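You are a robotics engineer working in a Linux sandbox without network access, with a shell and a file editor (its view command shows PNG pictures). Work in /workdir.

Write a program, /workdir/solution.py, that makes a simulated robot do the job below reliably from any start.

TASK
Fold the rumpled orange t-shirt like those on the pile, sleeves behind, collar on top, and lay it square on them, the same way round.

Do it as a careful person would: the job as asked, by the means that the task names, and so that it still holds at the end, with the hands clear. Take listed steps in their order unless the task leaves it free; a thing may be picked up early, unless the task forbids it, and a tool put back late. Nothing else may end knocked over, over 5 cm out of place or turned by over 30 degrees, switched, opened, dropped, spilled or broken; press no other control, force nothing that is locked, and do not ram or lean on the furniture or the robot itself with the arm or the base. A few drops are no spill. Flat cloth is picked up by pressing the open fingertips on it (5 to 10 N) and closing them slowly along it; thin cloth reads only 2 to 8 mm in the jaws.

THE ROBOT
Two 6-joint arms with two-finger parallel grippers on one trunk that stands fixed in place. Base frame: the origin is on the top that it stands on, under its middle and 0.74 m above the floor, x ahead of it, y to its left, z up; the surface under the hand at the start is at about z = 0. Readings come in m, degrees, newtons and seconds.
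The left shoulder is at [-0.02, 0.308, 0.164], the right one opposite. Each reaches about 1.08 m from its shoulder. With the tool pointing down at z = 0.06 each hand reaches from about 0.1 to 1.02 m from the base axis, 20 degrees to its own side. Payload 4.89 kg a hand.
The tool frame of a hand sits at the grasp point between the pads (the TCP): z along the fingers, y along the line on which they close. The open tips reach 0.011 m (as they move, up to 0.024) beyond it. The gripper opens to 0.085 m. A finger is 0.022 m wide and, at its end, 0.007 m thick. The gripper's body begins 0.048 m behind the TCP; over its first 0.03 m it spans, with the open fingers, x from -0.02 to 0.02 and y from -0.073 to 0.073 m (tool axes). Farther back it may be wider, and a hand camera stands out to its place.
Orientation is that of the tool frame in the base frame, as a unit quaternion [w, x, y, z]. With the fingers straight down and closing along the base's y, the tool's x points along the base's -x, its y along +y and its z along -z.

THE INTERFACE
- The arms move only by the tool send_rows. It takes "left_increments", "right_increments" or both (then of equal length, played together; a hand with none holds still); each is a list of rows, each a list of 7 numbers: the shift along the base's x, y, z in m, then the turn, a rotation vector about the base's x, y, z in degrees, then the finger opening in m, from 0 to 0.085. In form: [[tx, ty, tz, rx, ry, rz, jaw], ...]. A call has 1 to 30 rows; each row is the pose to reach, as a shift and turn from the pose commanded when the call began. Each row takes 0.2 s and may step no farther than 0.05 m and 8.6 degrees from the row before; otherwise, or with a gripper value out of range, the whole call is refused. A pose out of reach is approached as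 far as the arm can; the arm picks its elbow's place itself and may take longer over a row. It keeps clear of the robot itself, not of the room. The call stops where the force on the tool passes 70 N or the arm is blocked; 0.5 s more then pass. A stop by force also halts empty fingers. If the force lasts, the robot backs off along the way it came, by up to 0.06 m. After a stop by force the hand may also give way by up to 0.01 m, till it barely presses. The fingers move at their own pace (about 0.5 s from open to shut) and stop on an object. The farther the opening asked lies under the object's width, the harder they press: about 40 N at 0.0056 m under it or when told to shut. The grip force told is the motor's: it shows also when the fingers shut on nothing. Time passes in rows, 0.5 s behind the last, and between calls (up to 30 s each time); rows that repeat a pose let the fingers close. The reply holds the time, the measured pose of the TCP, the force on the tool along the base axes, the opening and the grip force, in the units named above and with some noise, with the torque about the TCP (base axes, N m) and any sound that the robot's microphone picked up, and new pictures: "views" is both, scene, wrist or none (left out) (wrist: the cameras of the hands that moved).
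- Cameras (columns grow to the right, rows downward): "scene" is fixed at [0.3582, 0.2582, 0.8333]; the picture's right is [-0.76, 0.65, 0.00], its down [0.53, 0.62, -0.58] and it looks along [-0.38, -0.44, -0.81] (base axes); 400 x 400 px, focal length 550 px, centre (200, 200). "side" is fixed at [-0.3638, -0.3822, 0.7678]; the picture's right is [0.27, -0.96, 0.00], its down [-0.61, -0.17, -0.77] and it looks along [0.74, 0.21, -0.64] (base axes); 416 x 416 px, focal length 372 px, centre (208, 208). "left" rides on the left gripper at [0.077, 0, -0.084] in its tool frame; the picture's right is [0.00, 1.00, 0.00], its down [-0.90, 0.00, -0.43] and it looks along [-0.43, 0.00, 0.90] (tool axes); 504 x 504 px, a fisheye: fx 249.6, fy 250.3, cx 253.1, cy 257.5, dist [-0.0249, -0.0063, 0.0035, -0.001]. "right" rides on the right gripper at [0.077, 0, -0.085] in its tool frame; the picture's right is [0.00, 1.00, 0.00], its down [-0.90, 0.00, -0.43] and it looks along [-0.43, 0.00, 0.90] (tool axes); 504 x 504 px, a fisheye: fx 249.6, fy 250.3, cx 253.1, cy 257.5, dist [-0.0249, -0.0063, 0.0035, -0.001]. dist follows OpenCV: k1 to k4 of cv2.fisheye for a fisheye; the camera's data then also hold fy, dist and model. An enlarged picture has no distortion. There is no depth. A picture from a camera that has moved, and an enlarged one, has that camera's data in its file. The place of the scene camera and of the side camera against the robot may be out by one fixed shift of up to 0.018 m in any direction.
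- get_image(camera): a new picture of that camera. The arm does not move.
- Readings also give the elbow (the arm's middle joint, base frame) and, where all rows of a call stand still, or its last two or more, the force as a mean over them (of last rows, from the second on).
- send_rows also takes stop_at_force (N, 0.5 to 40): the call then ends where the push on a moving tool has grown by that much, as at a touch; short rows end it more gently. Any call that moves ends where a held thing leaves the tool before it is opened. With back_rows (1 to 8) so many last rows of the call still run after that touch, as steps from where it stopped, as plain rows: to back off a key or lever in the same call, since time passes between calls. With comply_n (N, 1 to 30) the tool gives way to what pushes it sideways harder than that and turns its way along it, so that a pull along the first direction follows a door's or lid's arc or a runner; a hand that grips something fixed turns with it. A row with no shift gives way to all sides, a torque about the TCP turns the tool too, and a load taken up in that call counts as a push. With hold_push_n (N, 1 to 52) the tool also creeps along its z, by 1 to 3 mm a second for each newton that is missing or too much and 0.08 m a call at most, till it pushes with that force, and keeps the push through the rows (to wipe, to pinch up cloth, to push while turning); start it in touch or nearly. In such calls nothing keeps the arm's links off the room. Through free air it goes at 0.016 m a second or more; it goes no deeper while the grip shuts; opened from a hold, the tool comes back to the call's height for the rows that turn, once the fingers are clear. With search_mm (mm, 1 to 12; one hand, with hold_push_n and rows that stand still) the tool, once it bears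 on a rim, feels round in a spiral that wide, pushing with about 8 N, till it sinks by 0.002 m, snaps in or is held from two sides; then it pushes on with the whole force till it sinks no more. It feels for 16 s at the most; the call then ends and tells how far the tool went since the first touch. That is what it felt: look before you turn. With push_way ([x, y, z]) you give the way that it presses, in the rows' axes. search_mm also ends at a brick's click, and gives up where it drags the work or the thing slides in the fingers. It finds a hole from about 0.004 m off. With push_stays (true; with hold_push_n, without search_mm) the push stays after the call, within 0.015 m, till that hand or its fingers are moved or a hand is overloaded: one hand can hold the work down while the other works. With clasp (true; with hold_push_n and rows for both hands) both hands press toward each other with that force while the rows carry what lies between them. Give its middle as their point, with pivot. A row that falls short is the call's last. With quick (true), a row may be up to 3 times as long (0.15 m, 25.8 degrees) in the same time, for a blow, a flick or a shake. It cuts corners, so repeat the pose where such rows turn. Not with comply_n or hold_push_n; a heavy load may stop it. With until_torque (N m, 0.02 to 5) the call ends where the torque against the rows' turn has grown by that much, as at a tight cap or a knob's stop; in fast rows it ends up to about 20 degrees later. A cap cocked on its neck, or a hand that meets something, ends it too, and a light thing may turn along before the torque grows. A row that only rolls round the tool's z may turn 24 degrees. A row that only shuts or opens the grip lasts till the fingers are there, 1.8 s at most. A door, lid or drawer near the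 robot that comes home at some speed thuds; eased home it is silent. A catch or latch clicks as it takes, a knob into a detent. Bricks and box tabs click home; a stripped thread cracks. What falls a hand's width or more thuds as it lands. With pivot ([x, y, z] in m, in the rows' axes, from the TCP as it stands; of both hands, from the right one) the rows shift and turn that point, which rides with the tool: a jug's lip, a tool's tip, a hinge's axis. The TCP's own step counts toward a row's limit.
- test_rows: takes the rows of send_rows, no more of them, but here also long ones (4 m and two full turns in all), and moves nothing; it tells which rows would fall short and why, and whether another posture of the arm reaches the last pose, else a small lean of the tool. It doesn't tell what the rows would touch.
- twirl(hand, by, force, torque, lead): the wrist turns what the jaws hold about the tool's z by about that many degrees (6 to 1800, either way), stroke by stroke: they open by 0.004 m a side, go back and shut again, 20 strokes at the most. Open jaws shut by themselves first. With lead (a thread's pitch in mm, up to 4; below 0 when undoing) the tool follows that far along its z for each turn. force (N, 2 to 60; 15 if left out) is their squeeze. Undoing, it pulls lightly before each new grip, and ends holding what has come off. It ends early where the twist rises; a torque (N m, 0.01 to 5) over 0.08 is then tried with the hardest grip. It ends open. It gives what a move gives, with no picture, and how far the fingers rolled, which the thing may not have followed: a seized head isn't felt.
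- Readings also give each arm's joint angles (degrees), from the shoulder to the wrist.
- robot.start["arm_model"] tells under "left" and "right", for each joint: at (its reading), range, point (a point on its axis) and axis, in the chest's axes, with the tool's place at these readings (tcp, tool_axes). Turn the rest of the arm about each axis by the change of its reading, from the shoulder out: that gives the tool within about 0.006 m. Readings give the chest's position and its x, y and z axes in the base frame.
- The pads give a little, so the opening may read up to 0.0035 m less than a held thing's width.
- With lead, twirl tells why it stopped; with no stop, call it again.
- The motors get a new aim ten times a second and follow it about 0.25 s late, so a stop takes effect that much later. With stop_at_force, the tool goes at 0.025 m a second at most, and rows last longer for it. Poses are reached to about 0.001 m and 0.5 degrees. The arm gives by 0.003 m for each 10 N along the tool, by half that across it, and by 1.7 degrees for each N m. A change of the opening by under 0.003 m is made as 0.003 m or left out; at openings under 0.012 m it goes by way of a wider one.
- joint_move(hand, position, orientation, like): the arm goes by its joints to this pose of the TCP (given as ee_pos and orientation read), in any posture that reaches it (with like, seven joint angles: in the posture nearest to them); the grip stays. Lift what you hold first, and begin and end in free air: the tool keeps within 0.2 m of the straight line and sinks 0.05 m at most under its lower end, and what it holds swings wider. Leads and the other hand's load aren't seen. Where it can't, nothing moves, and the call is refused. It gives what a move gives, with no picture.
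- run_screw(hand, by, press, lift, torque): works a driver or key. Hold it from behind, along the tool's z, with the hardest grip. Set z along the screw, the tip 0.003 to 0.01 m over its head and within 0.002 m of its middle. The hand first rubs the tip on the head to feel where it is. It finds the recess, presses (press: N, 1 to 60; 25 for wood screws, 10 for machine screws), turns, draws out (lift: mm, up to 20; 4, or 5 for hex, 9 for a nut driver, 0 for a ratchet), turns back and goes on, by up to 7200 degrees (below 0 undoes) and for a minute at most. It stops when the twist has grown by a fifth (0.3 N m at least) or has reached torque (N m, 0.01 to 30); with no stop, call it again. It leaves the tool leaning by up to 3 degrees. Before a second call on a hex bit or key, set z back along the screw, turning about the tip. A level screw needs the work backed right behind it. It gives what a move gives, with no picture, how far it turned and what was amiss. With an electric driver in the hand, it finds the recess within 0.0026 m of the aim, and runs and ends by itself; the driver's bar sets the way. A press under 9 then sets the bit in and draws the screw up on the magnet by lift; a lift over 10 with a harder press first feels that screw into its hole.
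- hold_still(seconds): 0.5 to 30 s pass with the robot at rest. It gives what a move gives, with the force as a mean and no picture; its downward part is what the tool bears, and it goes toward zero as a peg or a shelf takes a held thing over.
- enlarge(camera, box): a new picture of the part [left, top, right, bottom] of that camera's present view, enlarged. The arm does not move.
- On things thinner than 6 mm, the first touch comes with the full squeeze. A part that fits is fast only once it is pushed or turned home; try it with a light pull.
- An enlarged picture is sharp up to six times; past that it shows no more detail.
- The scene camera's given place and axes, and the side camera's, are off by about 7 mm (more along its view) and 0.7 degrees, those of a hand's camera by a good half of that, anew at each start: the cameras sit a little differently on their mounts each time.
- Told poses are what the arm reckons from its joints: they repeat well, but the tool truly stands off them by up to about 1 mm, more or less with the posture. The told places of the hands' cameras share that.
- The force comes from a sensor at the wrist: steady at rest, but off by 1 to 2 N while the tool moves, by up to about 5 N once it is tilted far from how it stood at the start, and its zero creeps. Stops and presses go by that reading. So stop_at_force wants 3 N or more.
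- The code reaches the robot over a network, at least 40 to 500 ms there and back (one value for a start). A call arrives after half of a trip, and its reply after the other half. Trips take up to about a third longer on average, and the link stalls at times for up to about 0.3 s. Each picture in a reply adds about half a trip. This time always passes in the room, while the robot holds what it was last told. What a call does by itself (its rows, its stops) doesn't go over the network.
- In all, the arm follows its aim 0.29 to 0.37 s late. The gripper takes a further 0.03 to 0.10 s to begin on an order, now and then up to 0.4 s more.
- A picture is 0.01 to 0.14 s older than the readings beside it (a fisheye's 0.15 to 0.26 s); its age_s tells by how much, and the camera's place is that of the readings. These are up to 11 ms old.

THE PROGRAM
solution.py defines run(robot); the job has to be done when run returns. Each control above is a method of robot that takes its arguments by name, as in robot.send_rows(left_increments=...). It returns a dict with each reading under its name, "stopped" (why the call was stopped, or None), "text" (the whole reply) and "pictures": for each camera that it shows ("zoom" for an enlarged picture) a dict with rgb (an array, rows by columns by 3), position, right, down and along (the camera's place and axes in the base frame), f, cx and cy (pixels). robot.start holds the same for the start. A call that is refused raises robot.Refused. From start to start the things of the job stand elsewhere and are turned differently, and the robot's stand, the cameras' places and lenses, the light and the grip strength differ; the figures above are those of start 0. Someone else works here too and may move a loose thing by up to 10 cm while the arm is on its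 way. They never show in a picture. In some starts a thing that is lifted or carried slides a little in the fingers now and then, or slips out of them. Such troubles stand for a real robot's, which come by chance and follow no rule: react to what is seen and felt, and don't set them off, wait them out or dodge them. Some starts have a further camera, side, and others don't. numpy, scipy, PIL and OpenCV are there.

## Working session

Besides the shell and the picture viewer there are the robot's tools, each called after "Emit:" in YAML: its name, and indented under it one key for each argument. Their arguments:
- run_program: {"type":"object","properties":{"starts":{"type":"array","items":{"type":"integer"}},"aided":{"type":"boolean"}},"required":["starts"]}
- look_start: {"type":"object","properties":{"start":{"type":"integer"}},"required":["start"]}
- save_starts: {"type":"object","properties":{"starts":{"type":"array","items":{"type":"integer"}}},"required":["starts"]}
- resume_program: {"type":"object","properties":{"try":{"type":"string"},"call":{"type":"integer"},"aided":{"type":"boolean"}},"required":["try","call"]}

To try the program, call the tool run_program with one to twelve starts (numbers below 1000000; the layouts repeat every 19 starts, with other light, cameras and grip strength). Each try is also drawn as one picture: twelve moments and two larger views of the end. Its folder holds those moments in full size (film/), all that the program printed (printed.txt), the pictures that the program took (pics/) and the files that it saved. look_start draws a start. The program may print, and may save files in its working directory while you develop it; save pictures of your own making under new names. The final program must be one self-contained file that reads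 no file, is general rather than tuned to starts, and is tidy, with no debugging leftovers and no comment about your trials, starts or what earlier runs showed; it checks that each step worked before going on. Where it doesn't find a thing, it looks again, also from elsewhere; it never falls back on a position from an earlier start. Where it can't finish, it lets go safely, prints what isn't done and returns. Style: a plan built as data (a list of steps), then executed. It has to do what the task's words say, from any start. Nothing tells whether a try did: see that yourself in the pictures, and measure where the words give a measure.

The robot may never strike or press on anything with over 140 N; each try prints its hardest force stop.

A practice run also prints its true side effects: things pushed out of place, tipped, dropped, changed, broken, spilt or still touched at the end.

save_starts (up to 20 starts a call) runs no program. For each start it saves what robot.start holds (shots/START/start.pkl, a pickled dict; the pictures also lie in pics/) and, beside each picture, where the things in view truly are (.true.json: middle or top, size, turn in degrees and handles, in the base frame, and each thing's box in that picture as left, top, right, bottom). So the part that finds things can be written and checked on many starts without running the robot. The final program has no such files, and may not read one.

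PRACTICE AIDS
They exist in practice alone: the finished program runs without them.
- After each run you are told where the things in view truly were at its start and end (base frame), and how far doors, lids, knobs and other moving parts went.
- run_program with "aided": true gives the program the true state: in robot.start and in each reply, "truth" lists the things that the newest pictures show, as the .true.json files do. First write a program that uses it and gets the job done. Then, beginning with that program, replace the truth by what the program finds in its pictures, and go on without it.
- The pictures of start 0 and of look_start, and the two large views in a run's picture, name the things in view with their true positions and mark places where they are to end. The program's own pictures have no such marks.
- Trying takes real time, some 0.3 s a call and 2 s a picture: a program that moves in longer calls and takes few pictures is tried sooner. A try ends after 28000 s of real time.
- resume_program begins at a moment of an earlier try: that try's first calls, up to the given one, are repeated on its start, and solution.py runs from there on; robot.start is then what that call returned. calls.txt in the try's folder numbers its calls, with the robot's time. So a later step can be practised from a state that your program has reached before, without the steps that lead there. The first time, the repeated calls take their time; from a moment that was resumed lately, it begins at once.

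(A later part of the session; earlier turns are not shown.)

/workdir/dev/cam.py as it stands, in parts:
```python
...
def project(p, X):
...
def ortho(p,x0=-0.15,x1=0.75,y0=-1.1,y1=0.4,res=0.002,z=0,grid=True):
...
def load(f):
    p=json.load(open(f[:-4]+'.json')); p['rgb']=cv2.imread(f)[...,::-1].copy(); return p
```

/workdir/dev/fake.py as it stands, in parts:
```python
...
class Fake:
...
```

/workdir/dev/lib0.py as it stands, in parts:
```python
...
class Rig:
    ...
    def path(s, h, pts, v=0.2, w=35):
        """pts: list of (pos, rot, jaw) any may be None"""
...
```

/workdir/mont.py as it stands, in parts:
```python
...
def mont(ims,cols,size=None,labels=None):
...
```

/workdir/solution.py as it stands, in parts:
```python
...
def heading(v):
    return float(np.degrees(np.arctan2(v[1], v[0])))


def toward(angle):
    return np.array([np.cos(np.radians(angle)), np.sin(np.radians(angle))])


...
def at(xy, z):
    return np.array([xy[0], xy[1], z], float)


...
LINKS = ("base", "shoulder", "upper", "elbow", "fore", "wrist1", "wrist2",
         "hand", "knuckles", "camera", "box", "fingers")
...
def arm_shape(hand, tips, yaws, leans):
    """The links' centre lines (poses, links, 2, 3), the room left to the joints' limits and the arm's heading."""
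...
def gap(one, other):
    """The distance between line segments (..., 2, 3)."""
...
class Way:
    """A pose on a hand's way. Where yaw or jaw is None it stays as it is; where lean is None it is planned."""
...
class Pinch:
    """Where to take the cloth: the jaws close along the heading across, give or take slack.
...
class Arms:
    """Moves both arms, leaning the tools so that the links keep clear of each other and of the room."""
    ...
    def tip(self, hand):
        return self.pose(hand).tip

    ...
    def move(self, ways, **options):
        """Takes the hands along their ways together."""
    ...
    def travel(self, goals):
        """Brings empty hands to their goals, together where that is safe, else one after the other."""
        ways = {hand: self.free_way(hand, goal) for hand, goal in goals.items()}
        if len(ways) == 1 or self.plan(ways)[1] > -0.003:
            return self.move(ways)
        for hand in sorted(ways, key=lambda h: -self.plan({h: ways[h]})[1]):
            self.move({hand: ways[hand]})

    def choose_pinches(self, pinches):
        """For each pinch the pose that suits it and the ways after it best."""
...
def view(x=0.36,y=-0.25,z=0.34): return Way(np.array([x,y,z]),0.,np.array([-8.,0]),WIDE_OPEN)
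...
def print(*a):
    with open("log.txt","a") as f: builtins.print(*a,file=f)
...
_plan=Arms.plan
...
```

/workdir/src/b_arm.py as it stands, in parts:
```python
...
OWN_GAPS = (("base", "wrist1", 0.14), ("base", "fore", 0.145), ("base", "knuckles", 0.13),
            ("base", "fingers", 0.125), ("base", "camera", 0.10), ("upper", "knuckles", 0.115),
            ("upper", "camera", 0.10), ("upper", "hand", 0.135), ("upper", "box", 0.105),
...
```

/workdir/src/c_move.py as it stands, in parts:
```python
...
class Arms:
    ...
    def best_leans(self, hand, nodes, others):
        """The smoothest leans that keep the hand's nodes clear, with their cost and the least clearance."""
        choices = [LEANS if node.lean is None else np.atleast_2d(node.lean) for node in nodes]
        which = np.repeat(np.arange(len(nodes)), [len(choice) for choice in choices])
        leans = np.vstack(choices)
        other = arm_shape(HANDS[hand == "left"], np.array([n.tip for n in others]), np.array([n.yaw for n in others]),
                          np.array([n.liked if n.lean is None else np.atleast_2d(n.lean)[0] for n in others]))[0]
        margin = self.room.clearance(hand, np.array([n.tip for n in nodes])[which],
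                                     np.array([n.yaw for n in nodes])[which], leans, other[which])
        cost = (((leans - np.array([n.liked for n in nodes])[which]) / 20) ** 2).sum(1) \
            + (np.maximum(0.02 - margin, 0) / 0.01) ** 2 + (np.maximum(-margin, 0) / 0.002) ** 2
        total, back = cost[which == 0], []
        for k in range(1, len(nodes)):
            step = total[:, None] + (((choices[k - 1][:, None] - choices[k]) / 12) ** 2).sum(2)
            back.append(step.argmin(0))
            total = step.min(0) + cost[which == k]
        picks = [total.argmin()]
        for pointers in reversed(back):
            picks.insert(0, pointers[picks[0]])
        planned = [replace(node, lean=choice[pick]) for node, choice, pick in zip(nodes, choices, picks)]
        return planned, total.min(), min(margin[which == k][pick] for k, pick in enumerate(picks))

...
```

View /workdir/v/a.png

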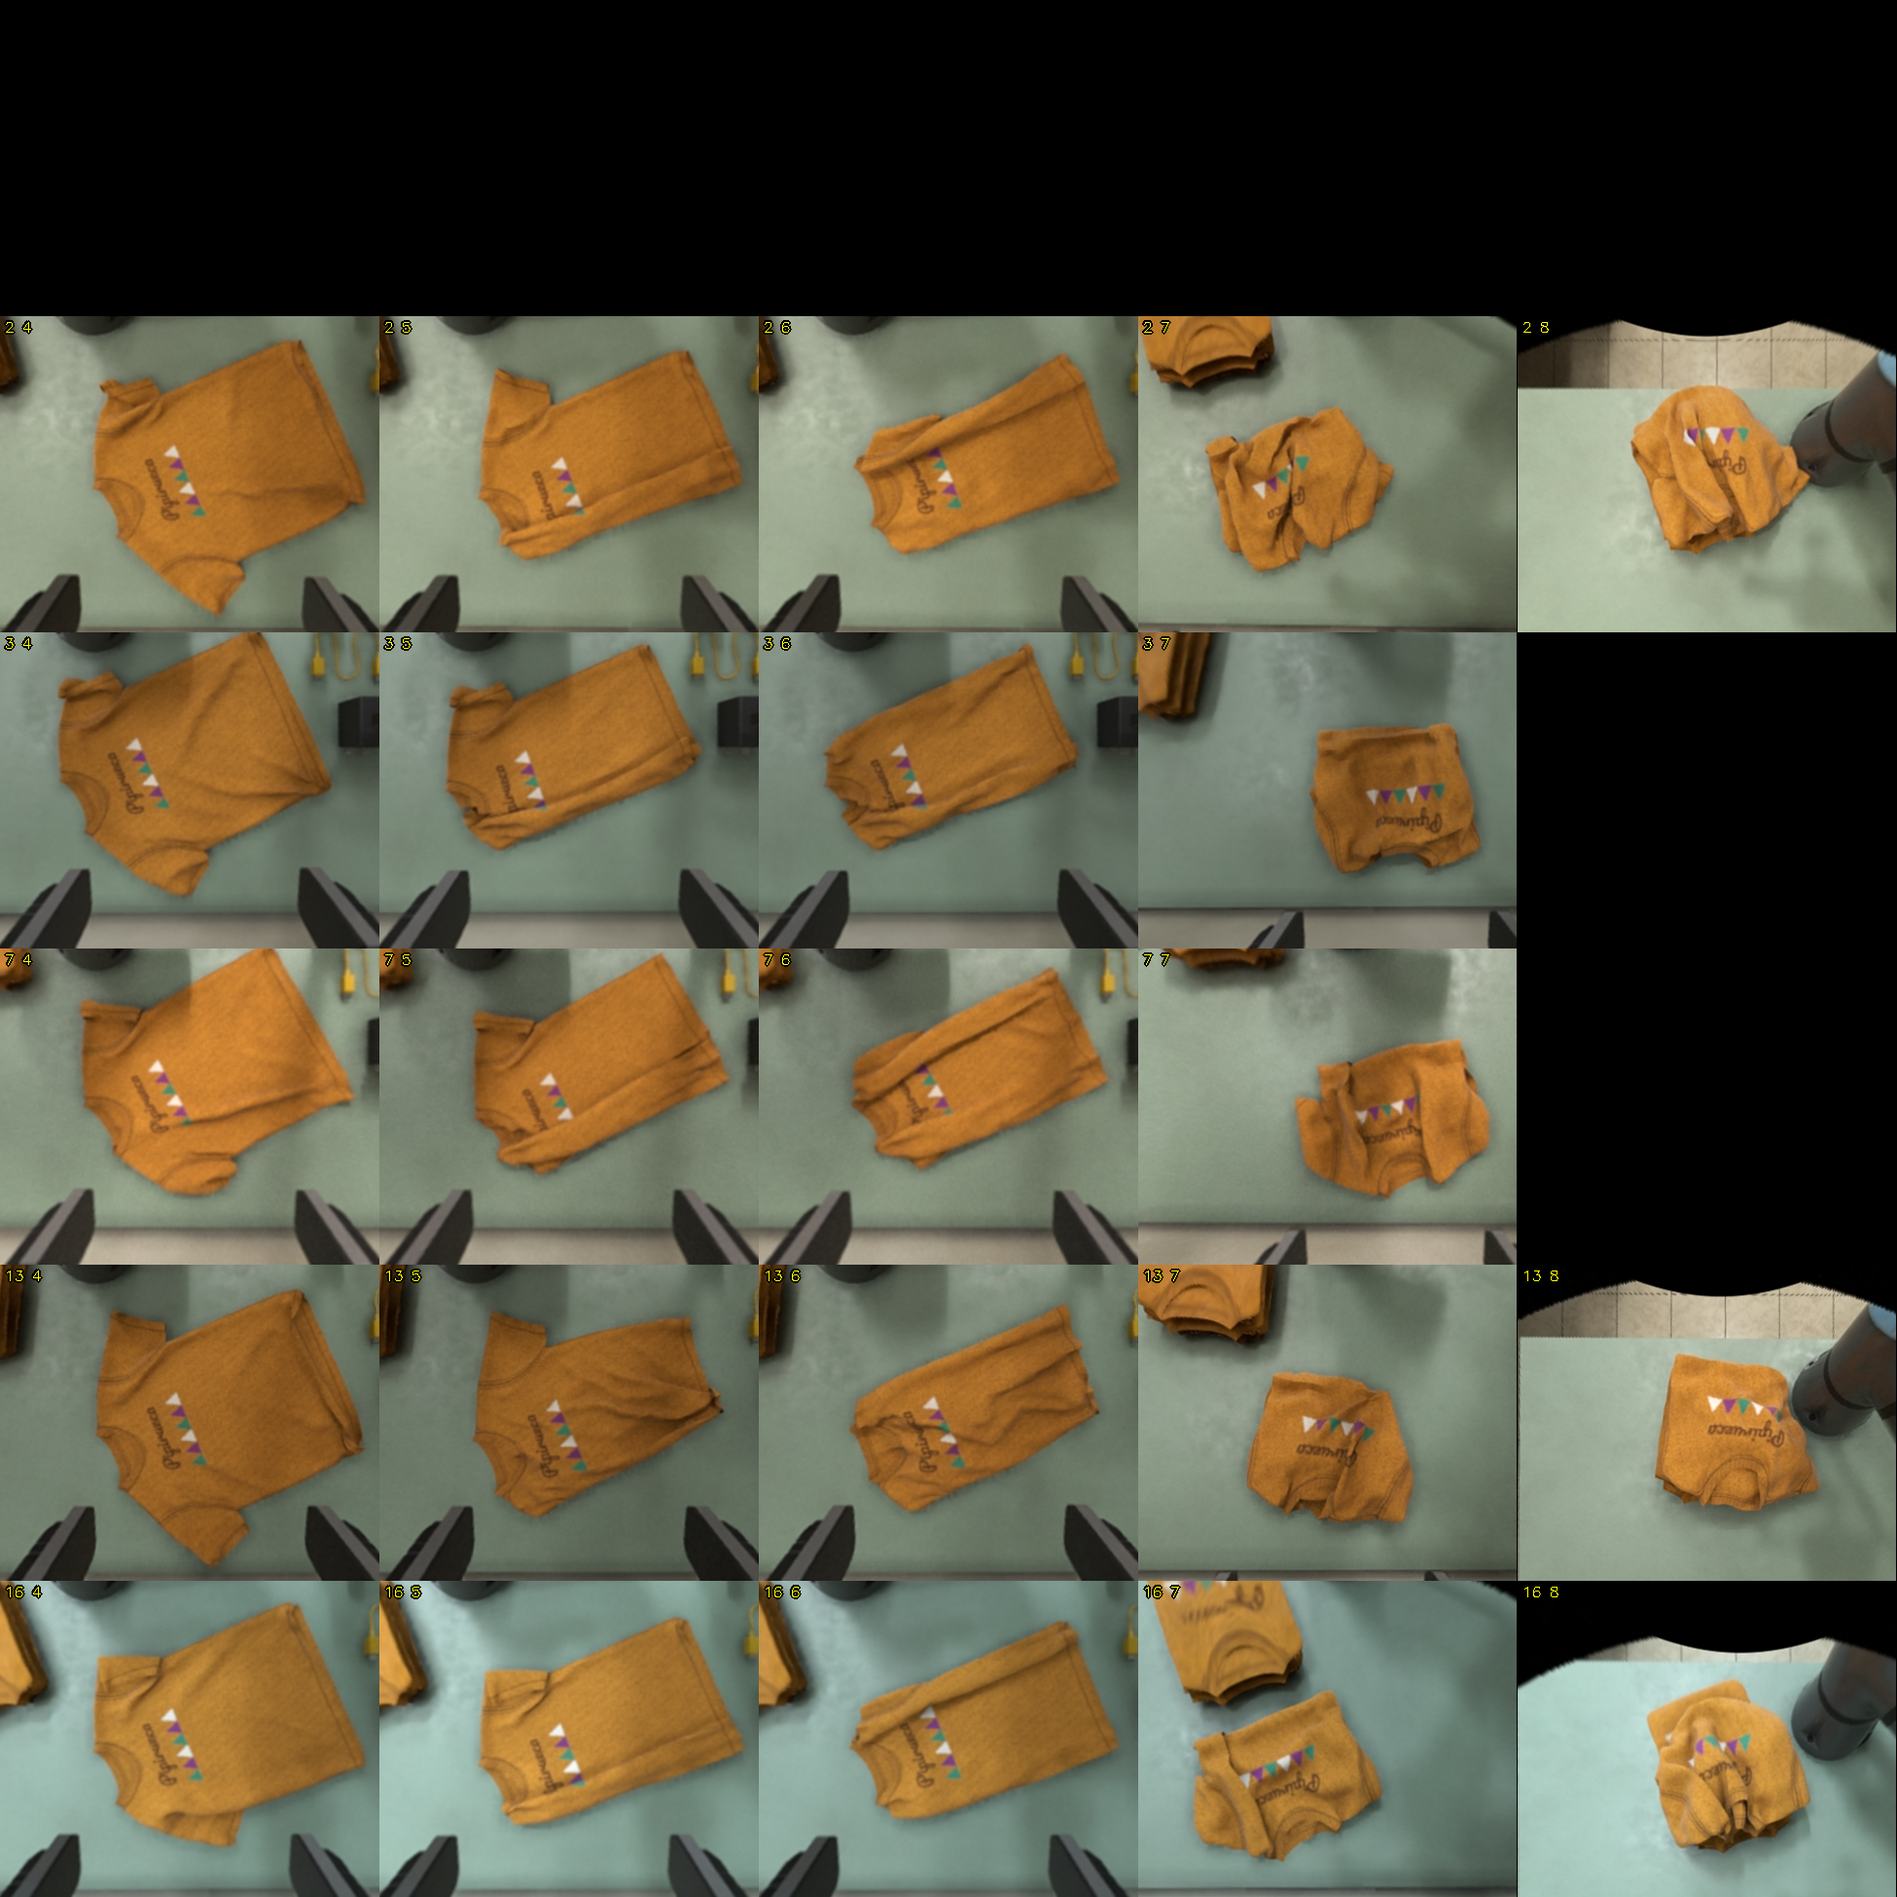

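```bash
cd /workdir; python3 - <<'E'
import sys,glob,pickle,cv2,os; sys.path.insert(0,'dev')
from cam import *; from mont import mont
ims=[];l=[]
for s in (3,16,13):
    for k in (5,6,7):
        f=f'runs/011_start{s}/p00{k}_right.pkl'
        p=pickle.load(open(f,'rb'))[0]
        if k<7: im=ortho(p,0.1,0.55,-0.5,0.08,0.001,z=0.005,grid=False)
        else: im=cv2.resize(p['rgb'][40:340,60:447,::-1],(580,450),interpolation=cv2.INTER_CUBIC)
        ims.append(im); l.append(f'{s} {k}')
cv2.imwrite('v/a.png',mont(ims,3,(580,450),l))
E
tail -22 runs/011_start0/log.txt | head -8 | cut -c1-220; grep '^#' runs/011_start16/log.txt | cut -c1-160 | sed -n '27,46p'
```

```text
#7 t=16.7 real=129 cpu=0.1 n=28 L [0.524, -0.379, 0.069] F[1.0, 0.3, -0.5] w0.0067 g23.3 
#8 t=19.9 real=41 cpu=0.0 n=12 R [0.253, -0.241, 0.323] F[0.3, 0.1, 0.1] w0.0852 g0.1 
#9 pic 2 right
#10 t=22.8 real=34 cpu=0.2 n=9 R [0.2, -0.313, 0.044] F[0.0, -0.1, 0.4] w0.04 g0.1 
   ! right hand out of reach, approached as far as the arm can: row 9 (row 9: the arm would meet the robot's body; short by 0.014 m and 0.0 degrees)
Traceback (most recent call last):
  File "solution.py", line 503, in run
    try: trial(Spy(robot))
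#27 t=73.0 real=7 cpu=0.4 n=18 L [0.371, 0.012, 0.031] F[0.2, -0.2, 0.4] w0.04 g0.1 R [0.514, -0.32, 0.03] F[-1.0, 0.0, -0.2] w0.04 g0.0 
#28 t=74.6 real=10 cpu=0.0 n=3 L [0.371, 0.011, 0.025] F[-0.4, -0.3, 2.1] w0.04 g0.5 R [0.514, -0.32, 0.025] F[-0.8, -0.4, 1.4] w0.04 g0.1 
#29 t=80.6 real=66 cpu=0.0 n=1 L [0.371, 0.012, 0.026] F[-0.3, 0.0, 5.2] w0.0038 g8.0 R [0.514, -0.319, 0.026] F[-0.9, 0.1, 2.5] w0.0038 g27.2 
#30 t=84.6 real=40 cpu=0.1 n=14 L [0.364, 0.007, 0.032] F[-0.1, -0.2, 1.4] w0.0038 g7.9 R [0.51, -0.325, 0.032] F[-0.3, 1.1, -0.1] w0.0035 g26.6 
#31 t=87.2 real=20 cpu=0.0 n=5 L [0.364, 0.007, 0.112] F[-0.1, 0.4, 0.2] w0.04 g0.0 R [0.509, -0.324, 0.112] F[-0.4, 0.1, -0.8] w0.0397 g0.0 
#32 t=91.5 real=9 cpu=0.1 n=16 L [0.36, 0.12, 0.322] F[0.1, -0.4, 0.1] w0.0851 g0.2 R [0.364, -0.251, 0.363] F[-1.1, 0.0, 0.0] w0.0851 g0.1 
#33 pic 5 right
#34 t=96.1 real=7 cpu=0.4 n=13 L [0.2, -0.063, 0.031] F[0.2, -0.3, 0.2] w0.0397 g0.1 R [0.343, -0.394, 0.03] F[-0.6, -0.5, -0.1] w0.0403 g0.0 
#35 t=97.7 real=10 cpu=0.0 n=3 L [0.2, -0.062, 0.025] F[-0.1, 0.1, 2.4] w0.04 g0.2 R [0.342, -0.393, 0.025] F[-0.9, -0.1, 1.0] w0.0403 g0.2 
#36 t=103.8 real=89 cpu=0.0 n=1 L [0.2, -0.062, 0.027] F[-0.2, -0.2, 5.5] w0.0045 g6.9 R [0.342, -0.393, 0.026] F[-0.6, 0.2, 3.6] w0.0038 g10.3 
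#37 t=107.7 real=44 cpu=0.1 n=14 L [0.204, -0.058, 0.032] F[0.0, -0.5, 0.4] w0.0038 g6.2 R [0.352, -0.396, 0.033] F[-1.5, 0.3, 1.1] w0.0038 g10.1 
#38 t=110.0 real=15 cpu=0.0 n=5 L [0.204, -0.057, 0.113] F[-0.7, -0.5, -0.7] w0.04 g0.0 R [0.352, -0.395, 0.112] F[-1.3, -0.3, -0.3] w0.04 g0.1 
#39 t=113.3 real=4 cpu=0.1 n=11 L [0.359, 0.12, 0.322] F[-0.5, -0.2, 0.1] w0.0851 g0.0 R [0.363, -0.25, 0.363] F[-1.0, -0.1, -0.6] w0.0851 g0.0 
#40 pic 6 right
#41 t=120.4 real=9 cpu=0.5 n=24 L [0.419, -0.156, 0.032] F[0.5, -0.6, 1.1] w0.0454 g0.0 R [0.285, -0.212, 0.033] F[-1.2, -1.0, 0.5] w0.0448 g0.0 
#42 t=122.1 real=11 cpu=0.0 n=3 L [0.419, -0.156, 0.029] F[0.3, 0.3, 1.2] w0.0454 g0.1 R [0.284, -0.213, 0.029] F[-0.7, -0.3, 2.9] w0.0448 g0.2 
#43 t=128.1 real=72 cpu=0.0 n=1 L [0.419, -0.156, 0.03] F[0.2, 0.1, 2.1] w0.0061 g6.4 R [0.285, -0.212, 0.03] F[-0.2, -0.1, 5.8] w0.0064 g21.5 
#44 t=135.4 real=60 cpu=0.3 n=30 L [0.403, -0.461, 0.087] F[0.5, -0.9, 0.3] w0.0051 g4.5 R [0.453, -0.6, 0.087] F[-1.7, 0.4, 0.6] w0.0058 g17.9 
#45 t=137.2 real=13 cpu=0.0 n=3 L [0.354, -0.478, 0.041] F[1.2, -0.2, 0.8] w0.0058 g4.4 R [0.402, -0.618, 0.041] F[-0.7, 0.4, 2.0] w0.0058 g19.2 
#46 t=139.4 real=15 cpu=0.0 n=5 L [0.354, -0.478, 0.121] F[0.8, -0.5, 0.2] w0.0403 g0.1 R [0.402, -0.618, 0.12] F[-1.2, -0.2, 0.1] w0.0406 g0.2 
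```

View /workdir/v/a.png

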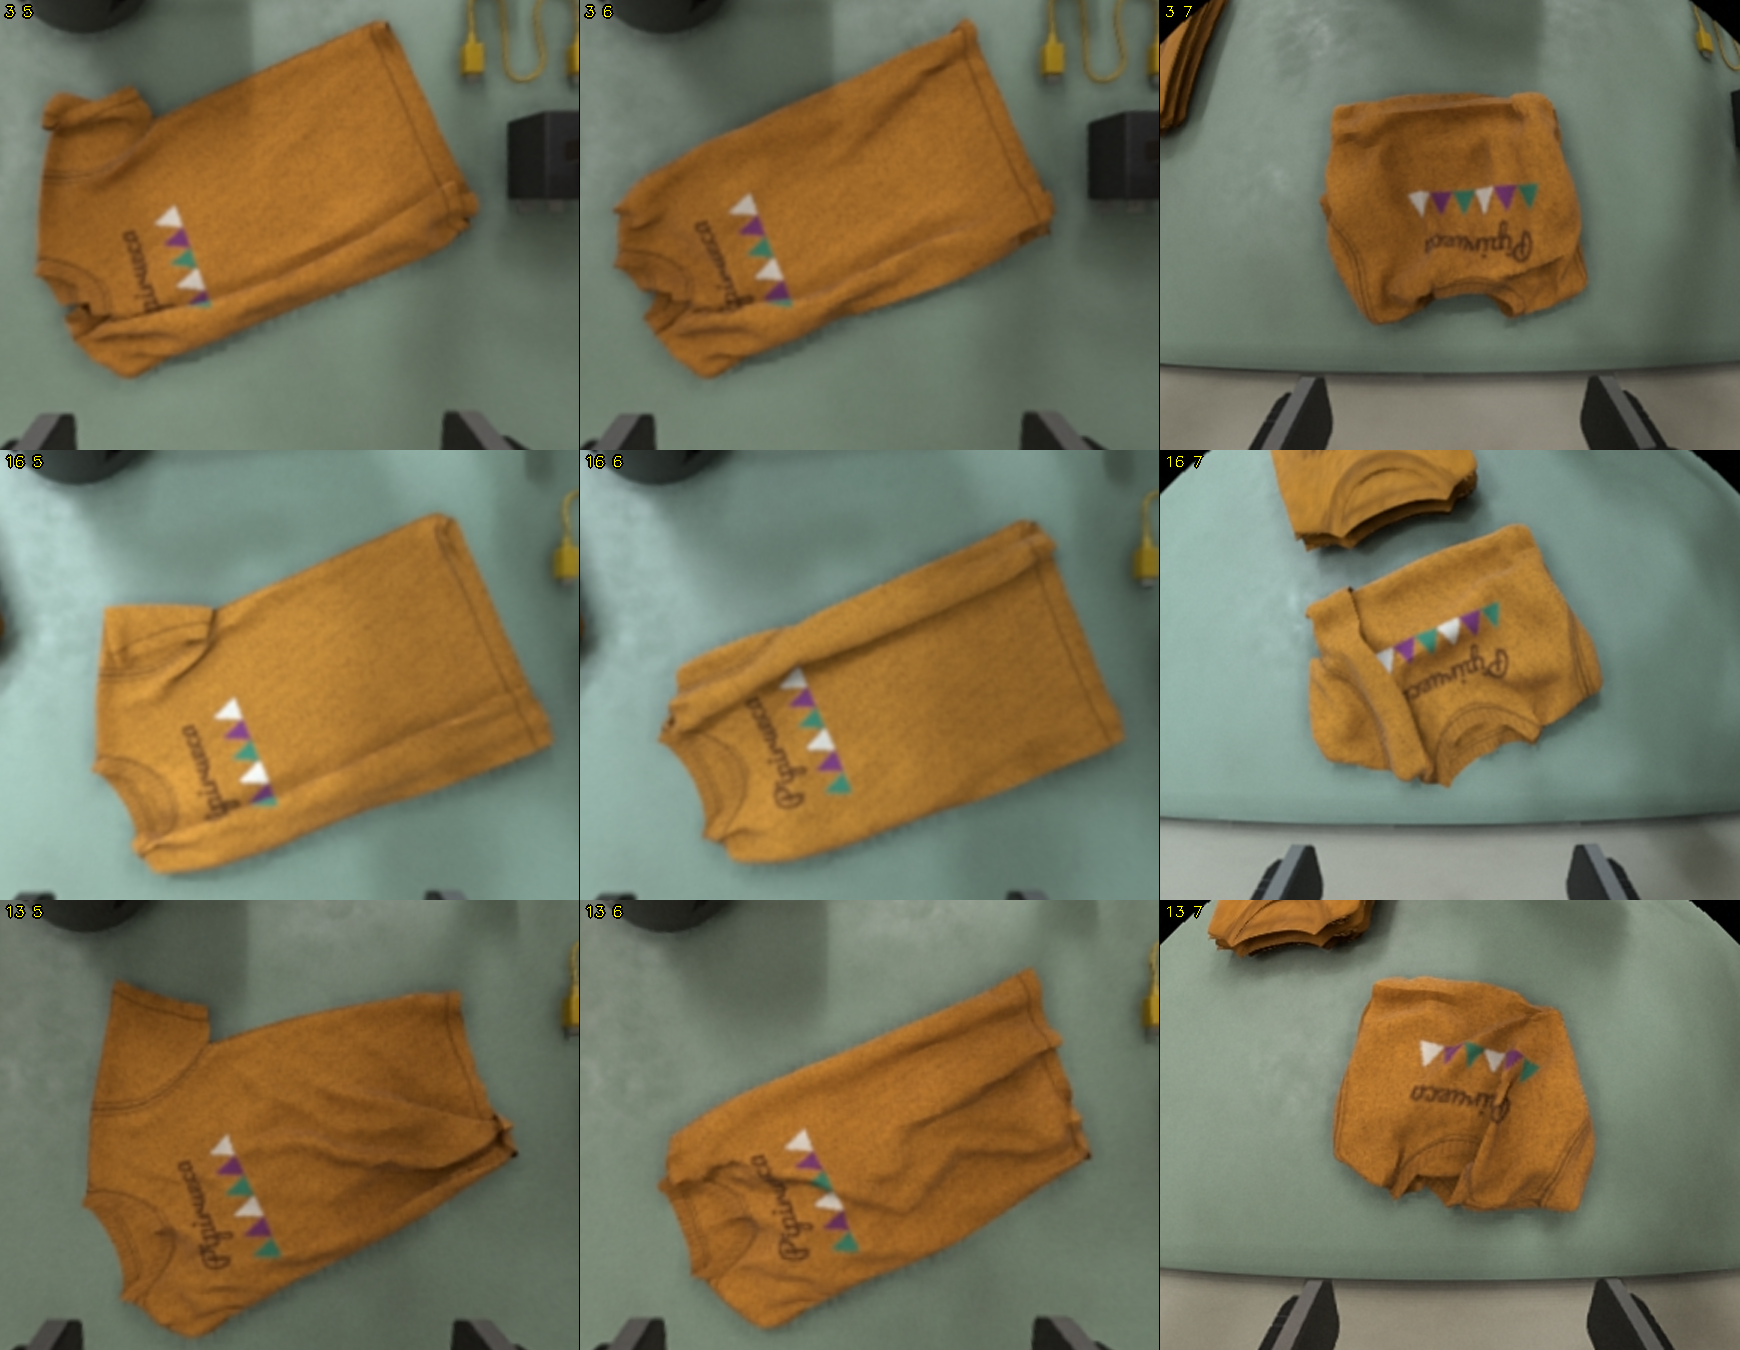

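```bash
cd /workdir; cat dev/fake.py; cat > /tmp/s1.py <<'E'
import sys,os; sys.path[:0]=['/workdir','/workdir/dev']
os.chdir('/tmp/fk')
import solution as S, fake
from solution import *
a=Arms(fake.Fake(0))
for W in (0.60,):
  a.room.wall=W
  for pa in (-20,0,20):
    print('pa',pa)
    for y in (-0.42,-0.46,-0.50,-0.54,-0.58):
        row=[]
        for x in (0.30,0.33,0.36,0.39,0.42):
            pc=np.array([x,y]); dp=toward(pa); ep=toward(pa+90); best=-1
            a.room.boxes={'pile':(pc,pa,np.array([0.115,0.095,0.075]))}
            for fl,fr in ((90,-90),(-90,-90),(90,90),(-90,90)):
                ways={};st={}
                for h,s,f in (('left',1,fl),('right',-1,fr)):
                    o=pc+s*0.07*ep; lk=tuple(-s*15*ep)
                    st[h]=Way(at(o-0.11*dp,0.29),pa+f,None,0,liked=lk)
                    ways[h]=[Way(at(o+0.06*dp,0.11),liked=lk),Way(at(o+0.09*dp,0.085),liked=lk)]
                m=S._plan(a,ways,st)[1]
                if m>best: best,bf=m,(fl,fr)
            row.append(f'{best:6.3f}{"+-"[bf[0]<0]}{"+-"[bf[1]<0]}')
        print(y,*row)
E
python3 /tmp/s1.py
```

```text
"""kinematic stand-in for the robot, to check programs' motions offline"""
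import numpy as np, pickle, json, glob
from scipy.spatial.transform import Rotation as Rot
class Fake:
    class Refused(Exception): pass
    def __init__(s,n):
        s.start=pickle.load(open(f'/workdir/shots/{n}/start.pkl','rb')); T={}
        for f in glob.glob(f'/workdir/shots/{n}/pics/*.true.json'):
            for t in json.load(open(f))['things']: T[t['name']]=t
        s.start['truth']=list(T.values()); s.now={k:v for k,v in s.start.items() if k not in('pictures',)}; s.now['text']=''; s.now['stopped']=None; s.trace=[]
    def send_rows(s,views='none',**kw):
        for h in ('left','right'):
            r=kw.get(h+'_increments')
            if r is None: continue
            r=np.array(r); assert len(r)<=30
            d=np.linalg.norm(np.diff(np.vstack([[0,0,0],r[:,:3]]),axis=0),axis=1).max(); R=Rot.from_rotvec(np.vstack([[0,0,0],r[:,3:6]]),degrees=True)
            a=np.degrees((R[1:]*R[:-1].inv()).magnitude()).max(); lim=3 if kw.get('quick') else 1
            if d>0.05*lim or a>8.6*lim: raise s.Refused(f'{h} step {d} {a}')
            w,x,y,z=s.now[h+'_orientation']; q=(R[-1]*Rot.from_quat([x,y,z,w])).as_quat()
            s.now[h+'_ee_pos']=(np.array(s.now[h+'_ee_pos'])+r[-1,:3]).tolist(); s.now[h+'_orientation']=[q[3],*q[:3]]; s.now[h+'_width']=max(r[-1,6],0.004); n=len(r)
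        s.now['t']+=n*.2+.7
        return dict(s.now)
    def get_image(s,camera): return dict(s.now,pictures={})
    def hold_still(s,seconds): return dict(s.now)
```

```bash
cd /workdir; sed -i 's/^from solution import \*/from solution import *\nfrom builtins import print/' /tmp/s1.py; python3 /tmp/s1.py
```

```text
pa -20
-0.42  0.012-+  0.014-+  0.016+-  0.018+-  0.015-+
-0.46  0.008-+  0.017-+  0.020-+  0.013--  0.013--
-0.5  0.013-+  0.015--  0.028-+  0.023--  0.010--
-0.54  0.016++  0.012+-  0.021--  0.017--  0.019--
-0.58  0.001+-  0.011--  0.016+-  0.016--  0.010+-
pa 0
-0.42  0.008-+  0.017-+  0.020--  0.023-+  0.014+-
-0.46  0.018-+  0.015++  0.017-+  0.025-+  0.018+-
-0.5  0.011++  0.015++  0.015+-  0.018-+  0.018+-
-0.54  0.011++  0.013++  0.015+-  0.020+-  0.018+-
-0.58 -0.010+-  0.017--  0.013--  0.015+-  0.017+-
pa 20
-0.42  0.007-+  0.009+-  0.012++  0.015-+  0.015--
-0.46  0.008+-  0.009+-  0.012--  0.017-+  0.015-+
-0.5 -0.002+-  0.006--  0.008-+  0.016-+  0.015--
-0.54 -0.002-+  0.007-+  0.009-+  0.009-+  0.009--
-0.58 -0.026-- -0.008--  0.016-+  0.007--  0.015--
```

```bash
cd /workdir; cat > /tmp/s2.py <<'E'
import sys,os; sys.path[:0]=['/workdir','/workdir/dev']
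os.chdir('/tmp/fk')
import solution as S, fake
from solution import *
from builtins import print
a=Arms(fake.Fake(0)); W=0.6; a.room.wall=W
land=np.array([0.16,-0.12]); end=np.array([W-0.07,-0.38]); D=heading(end-land)
a.move({'left':[Way(at(end,0.05),D+89)]}) if 0 else None
a.travel({'right':Way(np.array([0.38,-0.76,0.2]),0.,np.zeros(2))}); a.move({'left':[Way(at(end,0.05),D+89)]}); a.travel({'right':view(0.25,-0.24,0.3)})
B=np.array([0.194,-0.316]); f0=np.array([W-0.05,-0.27]); e0=toward(15)
upR=[Way(at(B,0.13),0),Way(at(f0-0.40*e0,0.36),30,np.array([-26.,0]))]
p=a.choose_pinches({'right':Pinch(B,D+127,slack=20,later=upR+[Way(at(f0-0.43*e0,0.33),30),Way(at([W-0.52,-0.1],0.02),30)])})['right']; print(p)
L=arm_shape('right',p.tip[None],[p.yaw],[p.lean])[0][0]
for i,n in enumerate(LINKS):
    if i>3: print(n,[f"{m}:{gap(L[i],L[j]):.3f}" for j,m in enumerate(LINKS[:4])])
E
python3 /tmp/s2.py; ls runs/011_start0/film
```

```text
Way(tip=array([ 0.194, -0.316,  0.004]), yaw=np.float64(21.90418321297387), lean=array([-14.84494431,  -5.96888838]), jaw=0.0, liked=(0.0, 0.0), speed=0.22)
fore ['base:0.158', 'shoulder:0.158', 'upper:0.131', 'elbow:0.000']
wrist1 ['base:0.158', 'shoulder:0.158', 'upper:0.146', 'elbow:0.392']
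wrist2 ['base:0.201', 'shoulder:0.150', 'upper:0.131', 'elbow:0.374']
hand ['base:0.196', 'shoulder:0.169', 'upper:0.170', 'elbow:0.476']
knuckles ['base:0.186', 'shoulder:0.157', 'upper:0.158', 'elbow:0.563']
camera ['base:0.122', 'shoulder:0.090', 'upper:0.104', 'elbow:0.493']
box ['base:0.245', 'shoulder:0.211', 'upper:0.211', 'elbow:0.586']
fingers ['base:0.172', 'shoulder:0.171', 'upper:0.172', 'elbow:0.566']
00_0s.png
01_0s.png
02_7s.png
03_7s.png
04_7s.png
05_17s.png
06_17s.png
07_23s.png
08_23s.png
09_23s.png
10_23s.png
11_23s.png
```

View /workdir/runs/011_start0/film.png

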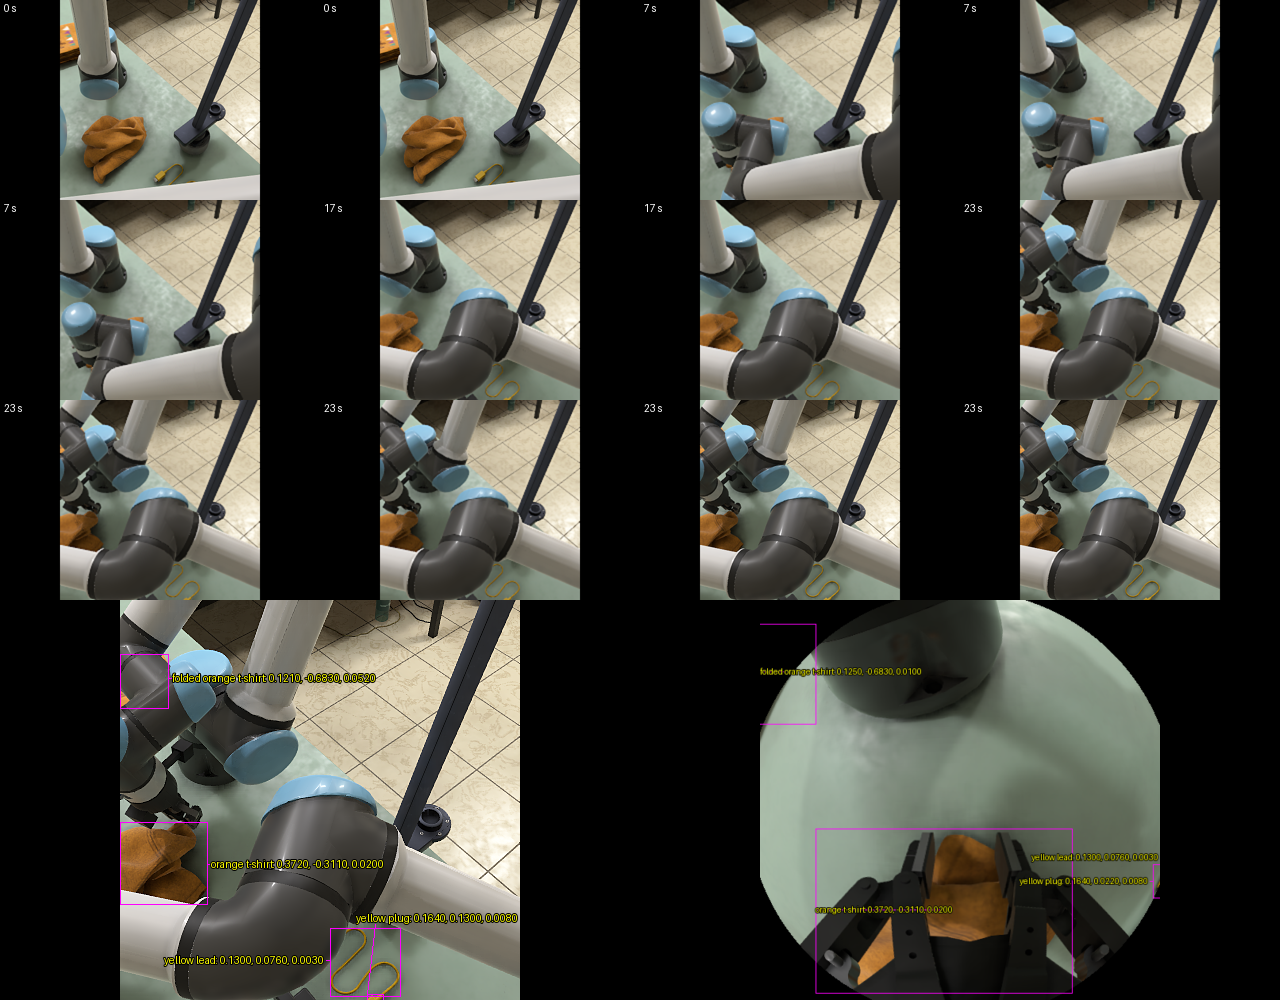

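```bash
cd /workdir; sed -i 's/("base", "camera", 0.10)/("base", "camera", 0.128)/' src/b_arm.py; sed -i 's|(np.maximum(0.02 - margin, 0) / 0.01) \*\* 2|(np.maximum(0.02 - margin, 0) / 0.008) ** 2|' src/c_move.py
python3 - <<'E'
import sys,glob,pickle,cv2,os; sys.path.insert(0,'dev')
from cam import *
import numpy as np
p=pickle.load(open('runs/010_start0/p004_right.pkl','rb'))[0]; print({k:(v if k!='rgb' else v.shape) for k,v in p.items()})
# colour statistics of shirt / table / plug in all start pictures
for n in range(19):
    S=pickle.load(open(f'shots/{n}/start.pkl','rb')); p=S['pictures']['left']
    T={t['name']+str(i):t for i,t in enumerate(json.load(open(f'shots/{n}/pics/000_left.true.json'))['things'])}
    out=[]
    sh=[t for t in T.values() if t['name']=='orange t-shirt'][0]
    pl=[t for t in T.values() if t['name']=='yellow plug']
    for nm,X,r in (('shirt',sh['centre'][:2]+[0.04],10),('plug',pl[0]['centre'] if pl else None,1),('table',[0.42,-0.3,0],5)):
        if X is None: continue
        u,v=project(p,X).round().astype(int); c=np.median(p['rgb'][v-r:v+r+1,u-r:u+r+1].reshape(-1,3),0); h=cv2.cvtColor(np.float32([[c/255]]),cv2.COLOR_RGB2HSV)[0,0]
        out.append(f'{nm} {c.astype(int).tolist()} h{h[0]:.0f} s{h[1]:.2f}')
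    print(n,list(S['pictures']),np.round(S['left_ee_pos'],2),np.round(S['right_ee_pos'],2),*out)
E
```

```text
{'position': array([ 0.2989, -0.2495,  0.4557]), 'right': array([ 0.0011,  1.    , -0.0043]), 'down': array([9.539e-01, 2.000e-04, 3.000e-01]), 'along': array([ 0.3   , -0.0045, -0.9539]), 'f': 249.6, 'cx': 253.1, 'cy': 257.5, 'fy': 250.3, 'dist': array([-0.0249, -0.0063,  0.0035, -0.001 ]), 'model': 'fisheye', 'age_s': 0.224, 'rgb': (504, 504, 3)}
0 ['scene', 'right', 'left', 'side'] [ 0.47 -0.04  0.3 ] [ 0.51 -0.57  0.31] shirt [155, 100, 42] h31 s0.73 plug [177, 143, 34] h46 s0.81 table [113, 127, 110] h109 s0.13
1 ['scene', 'right', 'left', 'side'] [ 0.39 -0.05  0.3 ] [ 0.4  -0.52  0.27] shirt [193, 126, 53] h31 s0.73 plug [212, 169, 67] h42 s0.68 table [127, 138, 118] h93 s0.14
2 ['scene', 'right', 'left', 'side'] [ 0.38 -0.05  0.31] [ 0.53 -0.56  0.27] shirt [214, 138, 51] h32 s0.76 plug [215, 167, 44] h43 s0.80 table [134, 143, 116] h80 s0.19
3 ['scene', 'right', 'left', 'side'] [ 0.39 -0.03  0.33] [ 0.43 -0.5   0.33] shirt [198, 126, 52] h30 s0.74 plug [180, 137, 41] h41 s0.77 table [135, 144, 122] h85 s0.15
4 ['scene', 'right', 'left', 'side'] [ 0.47 -0.08  0.26] [ 0.39 -0.48  0.3 ] shirt [227, 155, 67] h33 s0.70 plug [255, 219, 106] h46 s0.58 table [148, 164, 144] h108 s0.12
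5 ['scene', 'right', 'left', 'side'] [ 0.39 -0.05  0.35] [ 0.37 -0.48  0.32] shirt [194, 126, 54] h31 s0.72 plug [212, 171, 65] h43 s0.69 table [116, 128, 109] h98 s0.15
6 ['scene', 'right', 'left', 'side'] [ 0.47 -0.04  0.3 ] [ 0.44 -0.56  0.33] shirt [178, 122, 53] h33 s0.70 plug [235, 200, 82] h46 s0.65 table [147, 171, 159] h150 s0.14
7 ['scene', 'right', 'left', 'side'] [ 0.47 -0.06  0.28] [ 0.4  -0.55  0.28] shirt [204, 126, 52] h29 s0.75 plug [252, 199, 95] h40 s0.62 table [136, 142, 115] h73 s0.19
8 ['scene', 'right', 'left', 'side'] [ 0.39 -0.03  0.34] [ 0.54 -0.58  0.31] shirt [160, 107, 43] h33 s0.73 plug [195, 162, 48] h47 s0.75 table [108, 128, 114] h138 s0.16
9 ['scene', 'right', 'left', 'side'] [ 0.39 -0.03  0.34] [ 0.45 -0.48  0.33] shirt [162, 107, 45] h32 s0.72 plug [141, 110, 32] h43 s0.77 table [108, 122, 107] h116 s0.12
10 ['scene', 'right', 'left', 'side'] [ 0.47 -0.09  0.33] [ 0.5  -0.64  0.27] shirt [178, 126, 58] h34 s0.67 table [109, 131, 117] h142 s0.17
11 ['scene', 'right', 'left', 'side'] [ 0.39 -0.04  0.36] [ 0.45 -0.51  0.29] shirt [108, 69, 26] h31 s0.76 plug [150, 123, 33] h46 s0.78 table [110, 127, 112] h127 s0.13
12 ['scene', 'right', 'left', 'side'] [ 0.47 -0.    0.28] [ 0.42 -0.45  0.36] shirt [179, 119, 50] h32 s0.72 plug [201, 169, 88] h43 s0.56 table [124, 140, 120] h108 s0.14
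13 ['scene', 'right', 'left', 'side'] [0.47 0.   0.27] [ 0.46 -0.5   0.27] shirt [155, 104, 44] h32 s0.72 plug [139, 145, 93] h67 s0.36 table [123, 143, 127] h132 s0.14
14 ['scene', 'right', 'left', 'side'] [ 0.47 -0.02  0.26] [ 0.34 -0.52  0.29] shirt [40, 37, 34] h30 s0.15 plug [226, 181, 89] h40 s0.61 table [106, 113, 93] h81 s0.18
15 ['scene', 'right', 'left', 'side'] [ 0.56 -0.06  0.32] [ 0.47 -0.63  0.3 ] shirt [20, 19, 17] h40 s0.15 table [76, 86, 73] h106 s0.15
16 ['scene', 'right', 'left', 'side'] [ 0.38 -0.06  0.31] [ 0.5  -0.6   0.27] shirt [194, 139, 60] h35 s0.69 plug [195, 170, 52] h50 s0.73 table [123, 147, 135] h150 s0.16
17 ['scene', 'right', 'left', 'side'] [ 0.56 -0.03  0.31] [ 0.37 -0.55  0.26] shirt [170, 115, 49] h33 s0.71 table [119, 137, 119] h120 s0.13
18 ['scene', 'right', 'left', 'side'] [ 0.47 -0.08  0.36] [ 0.42 -0.61  0.35] shirt [-9223372036854775808, -9223372036854775808, -9223372036854775808] hnan snan table [118, 134, 115] h111 s0.14
numpy/_core/fromnumeric.py:3860: RuntimeWarning: Mean of empty slice.
  return _methods._mean(a, axis=axis, dtype=dtype,
numpy/_core/_methods.py:136: RuntimeWarning: invalid value encountered in divide
  ret = um.true_divide(
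<stdin>:15: RuntimeWarning: invalid value encountered in cast
```

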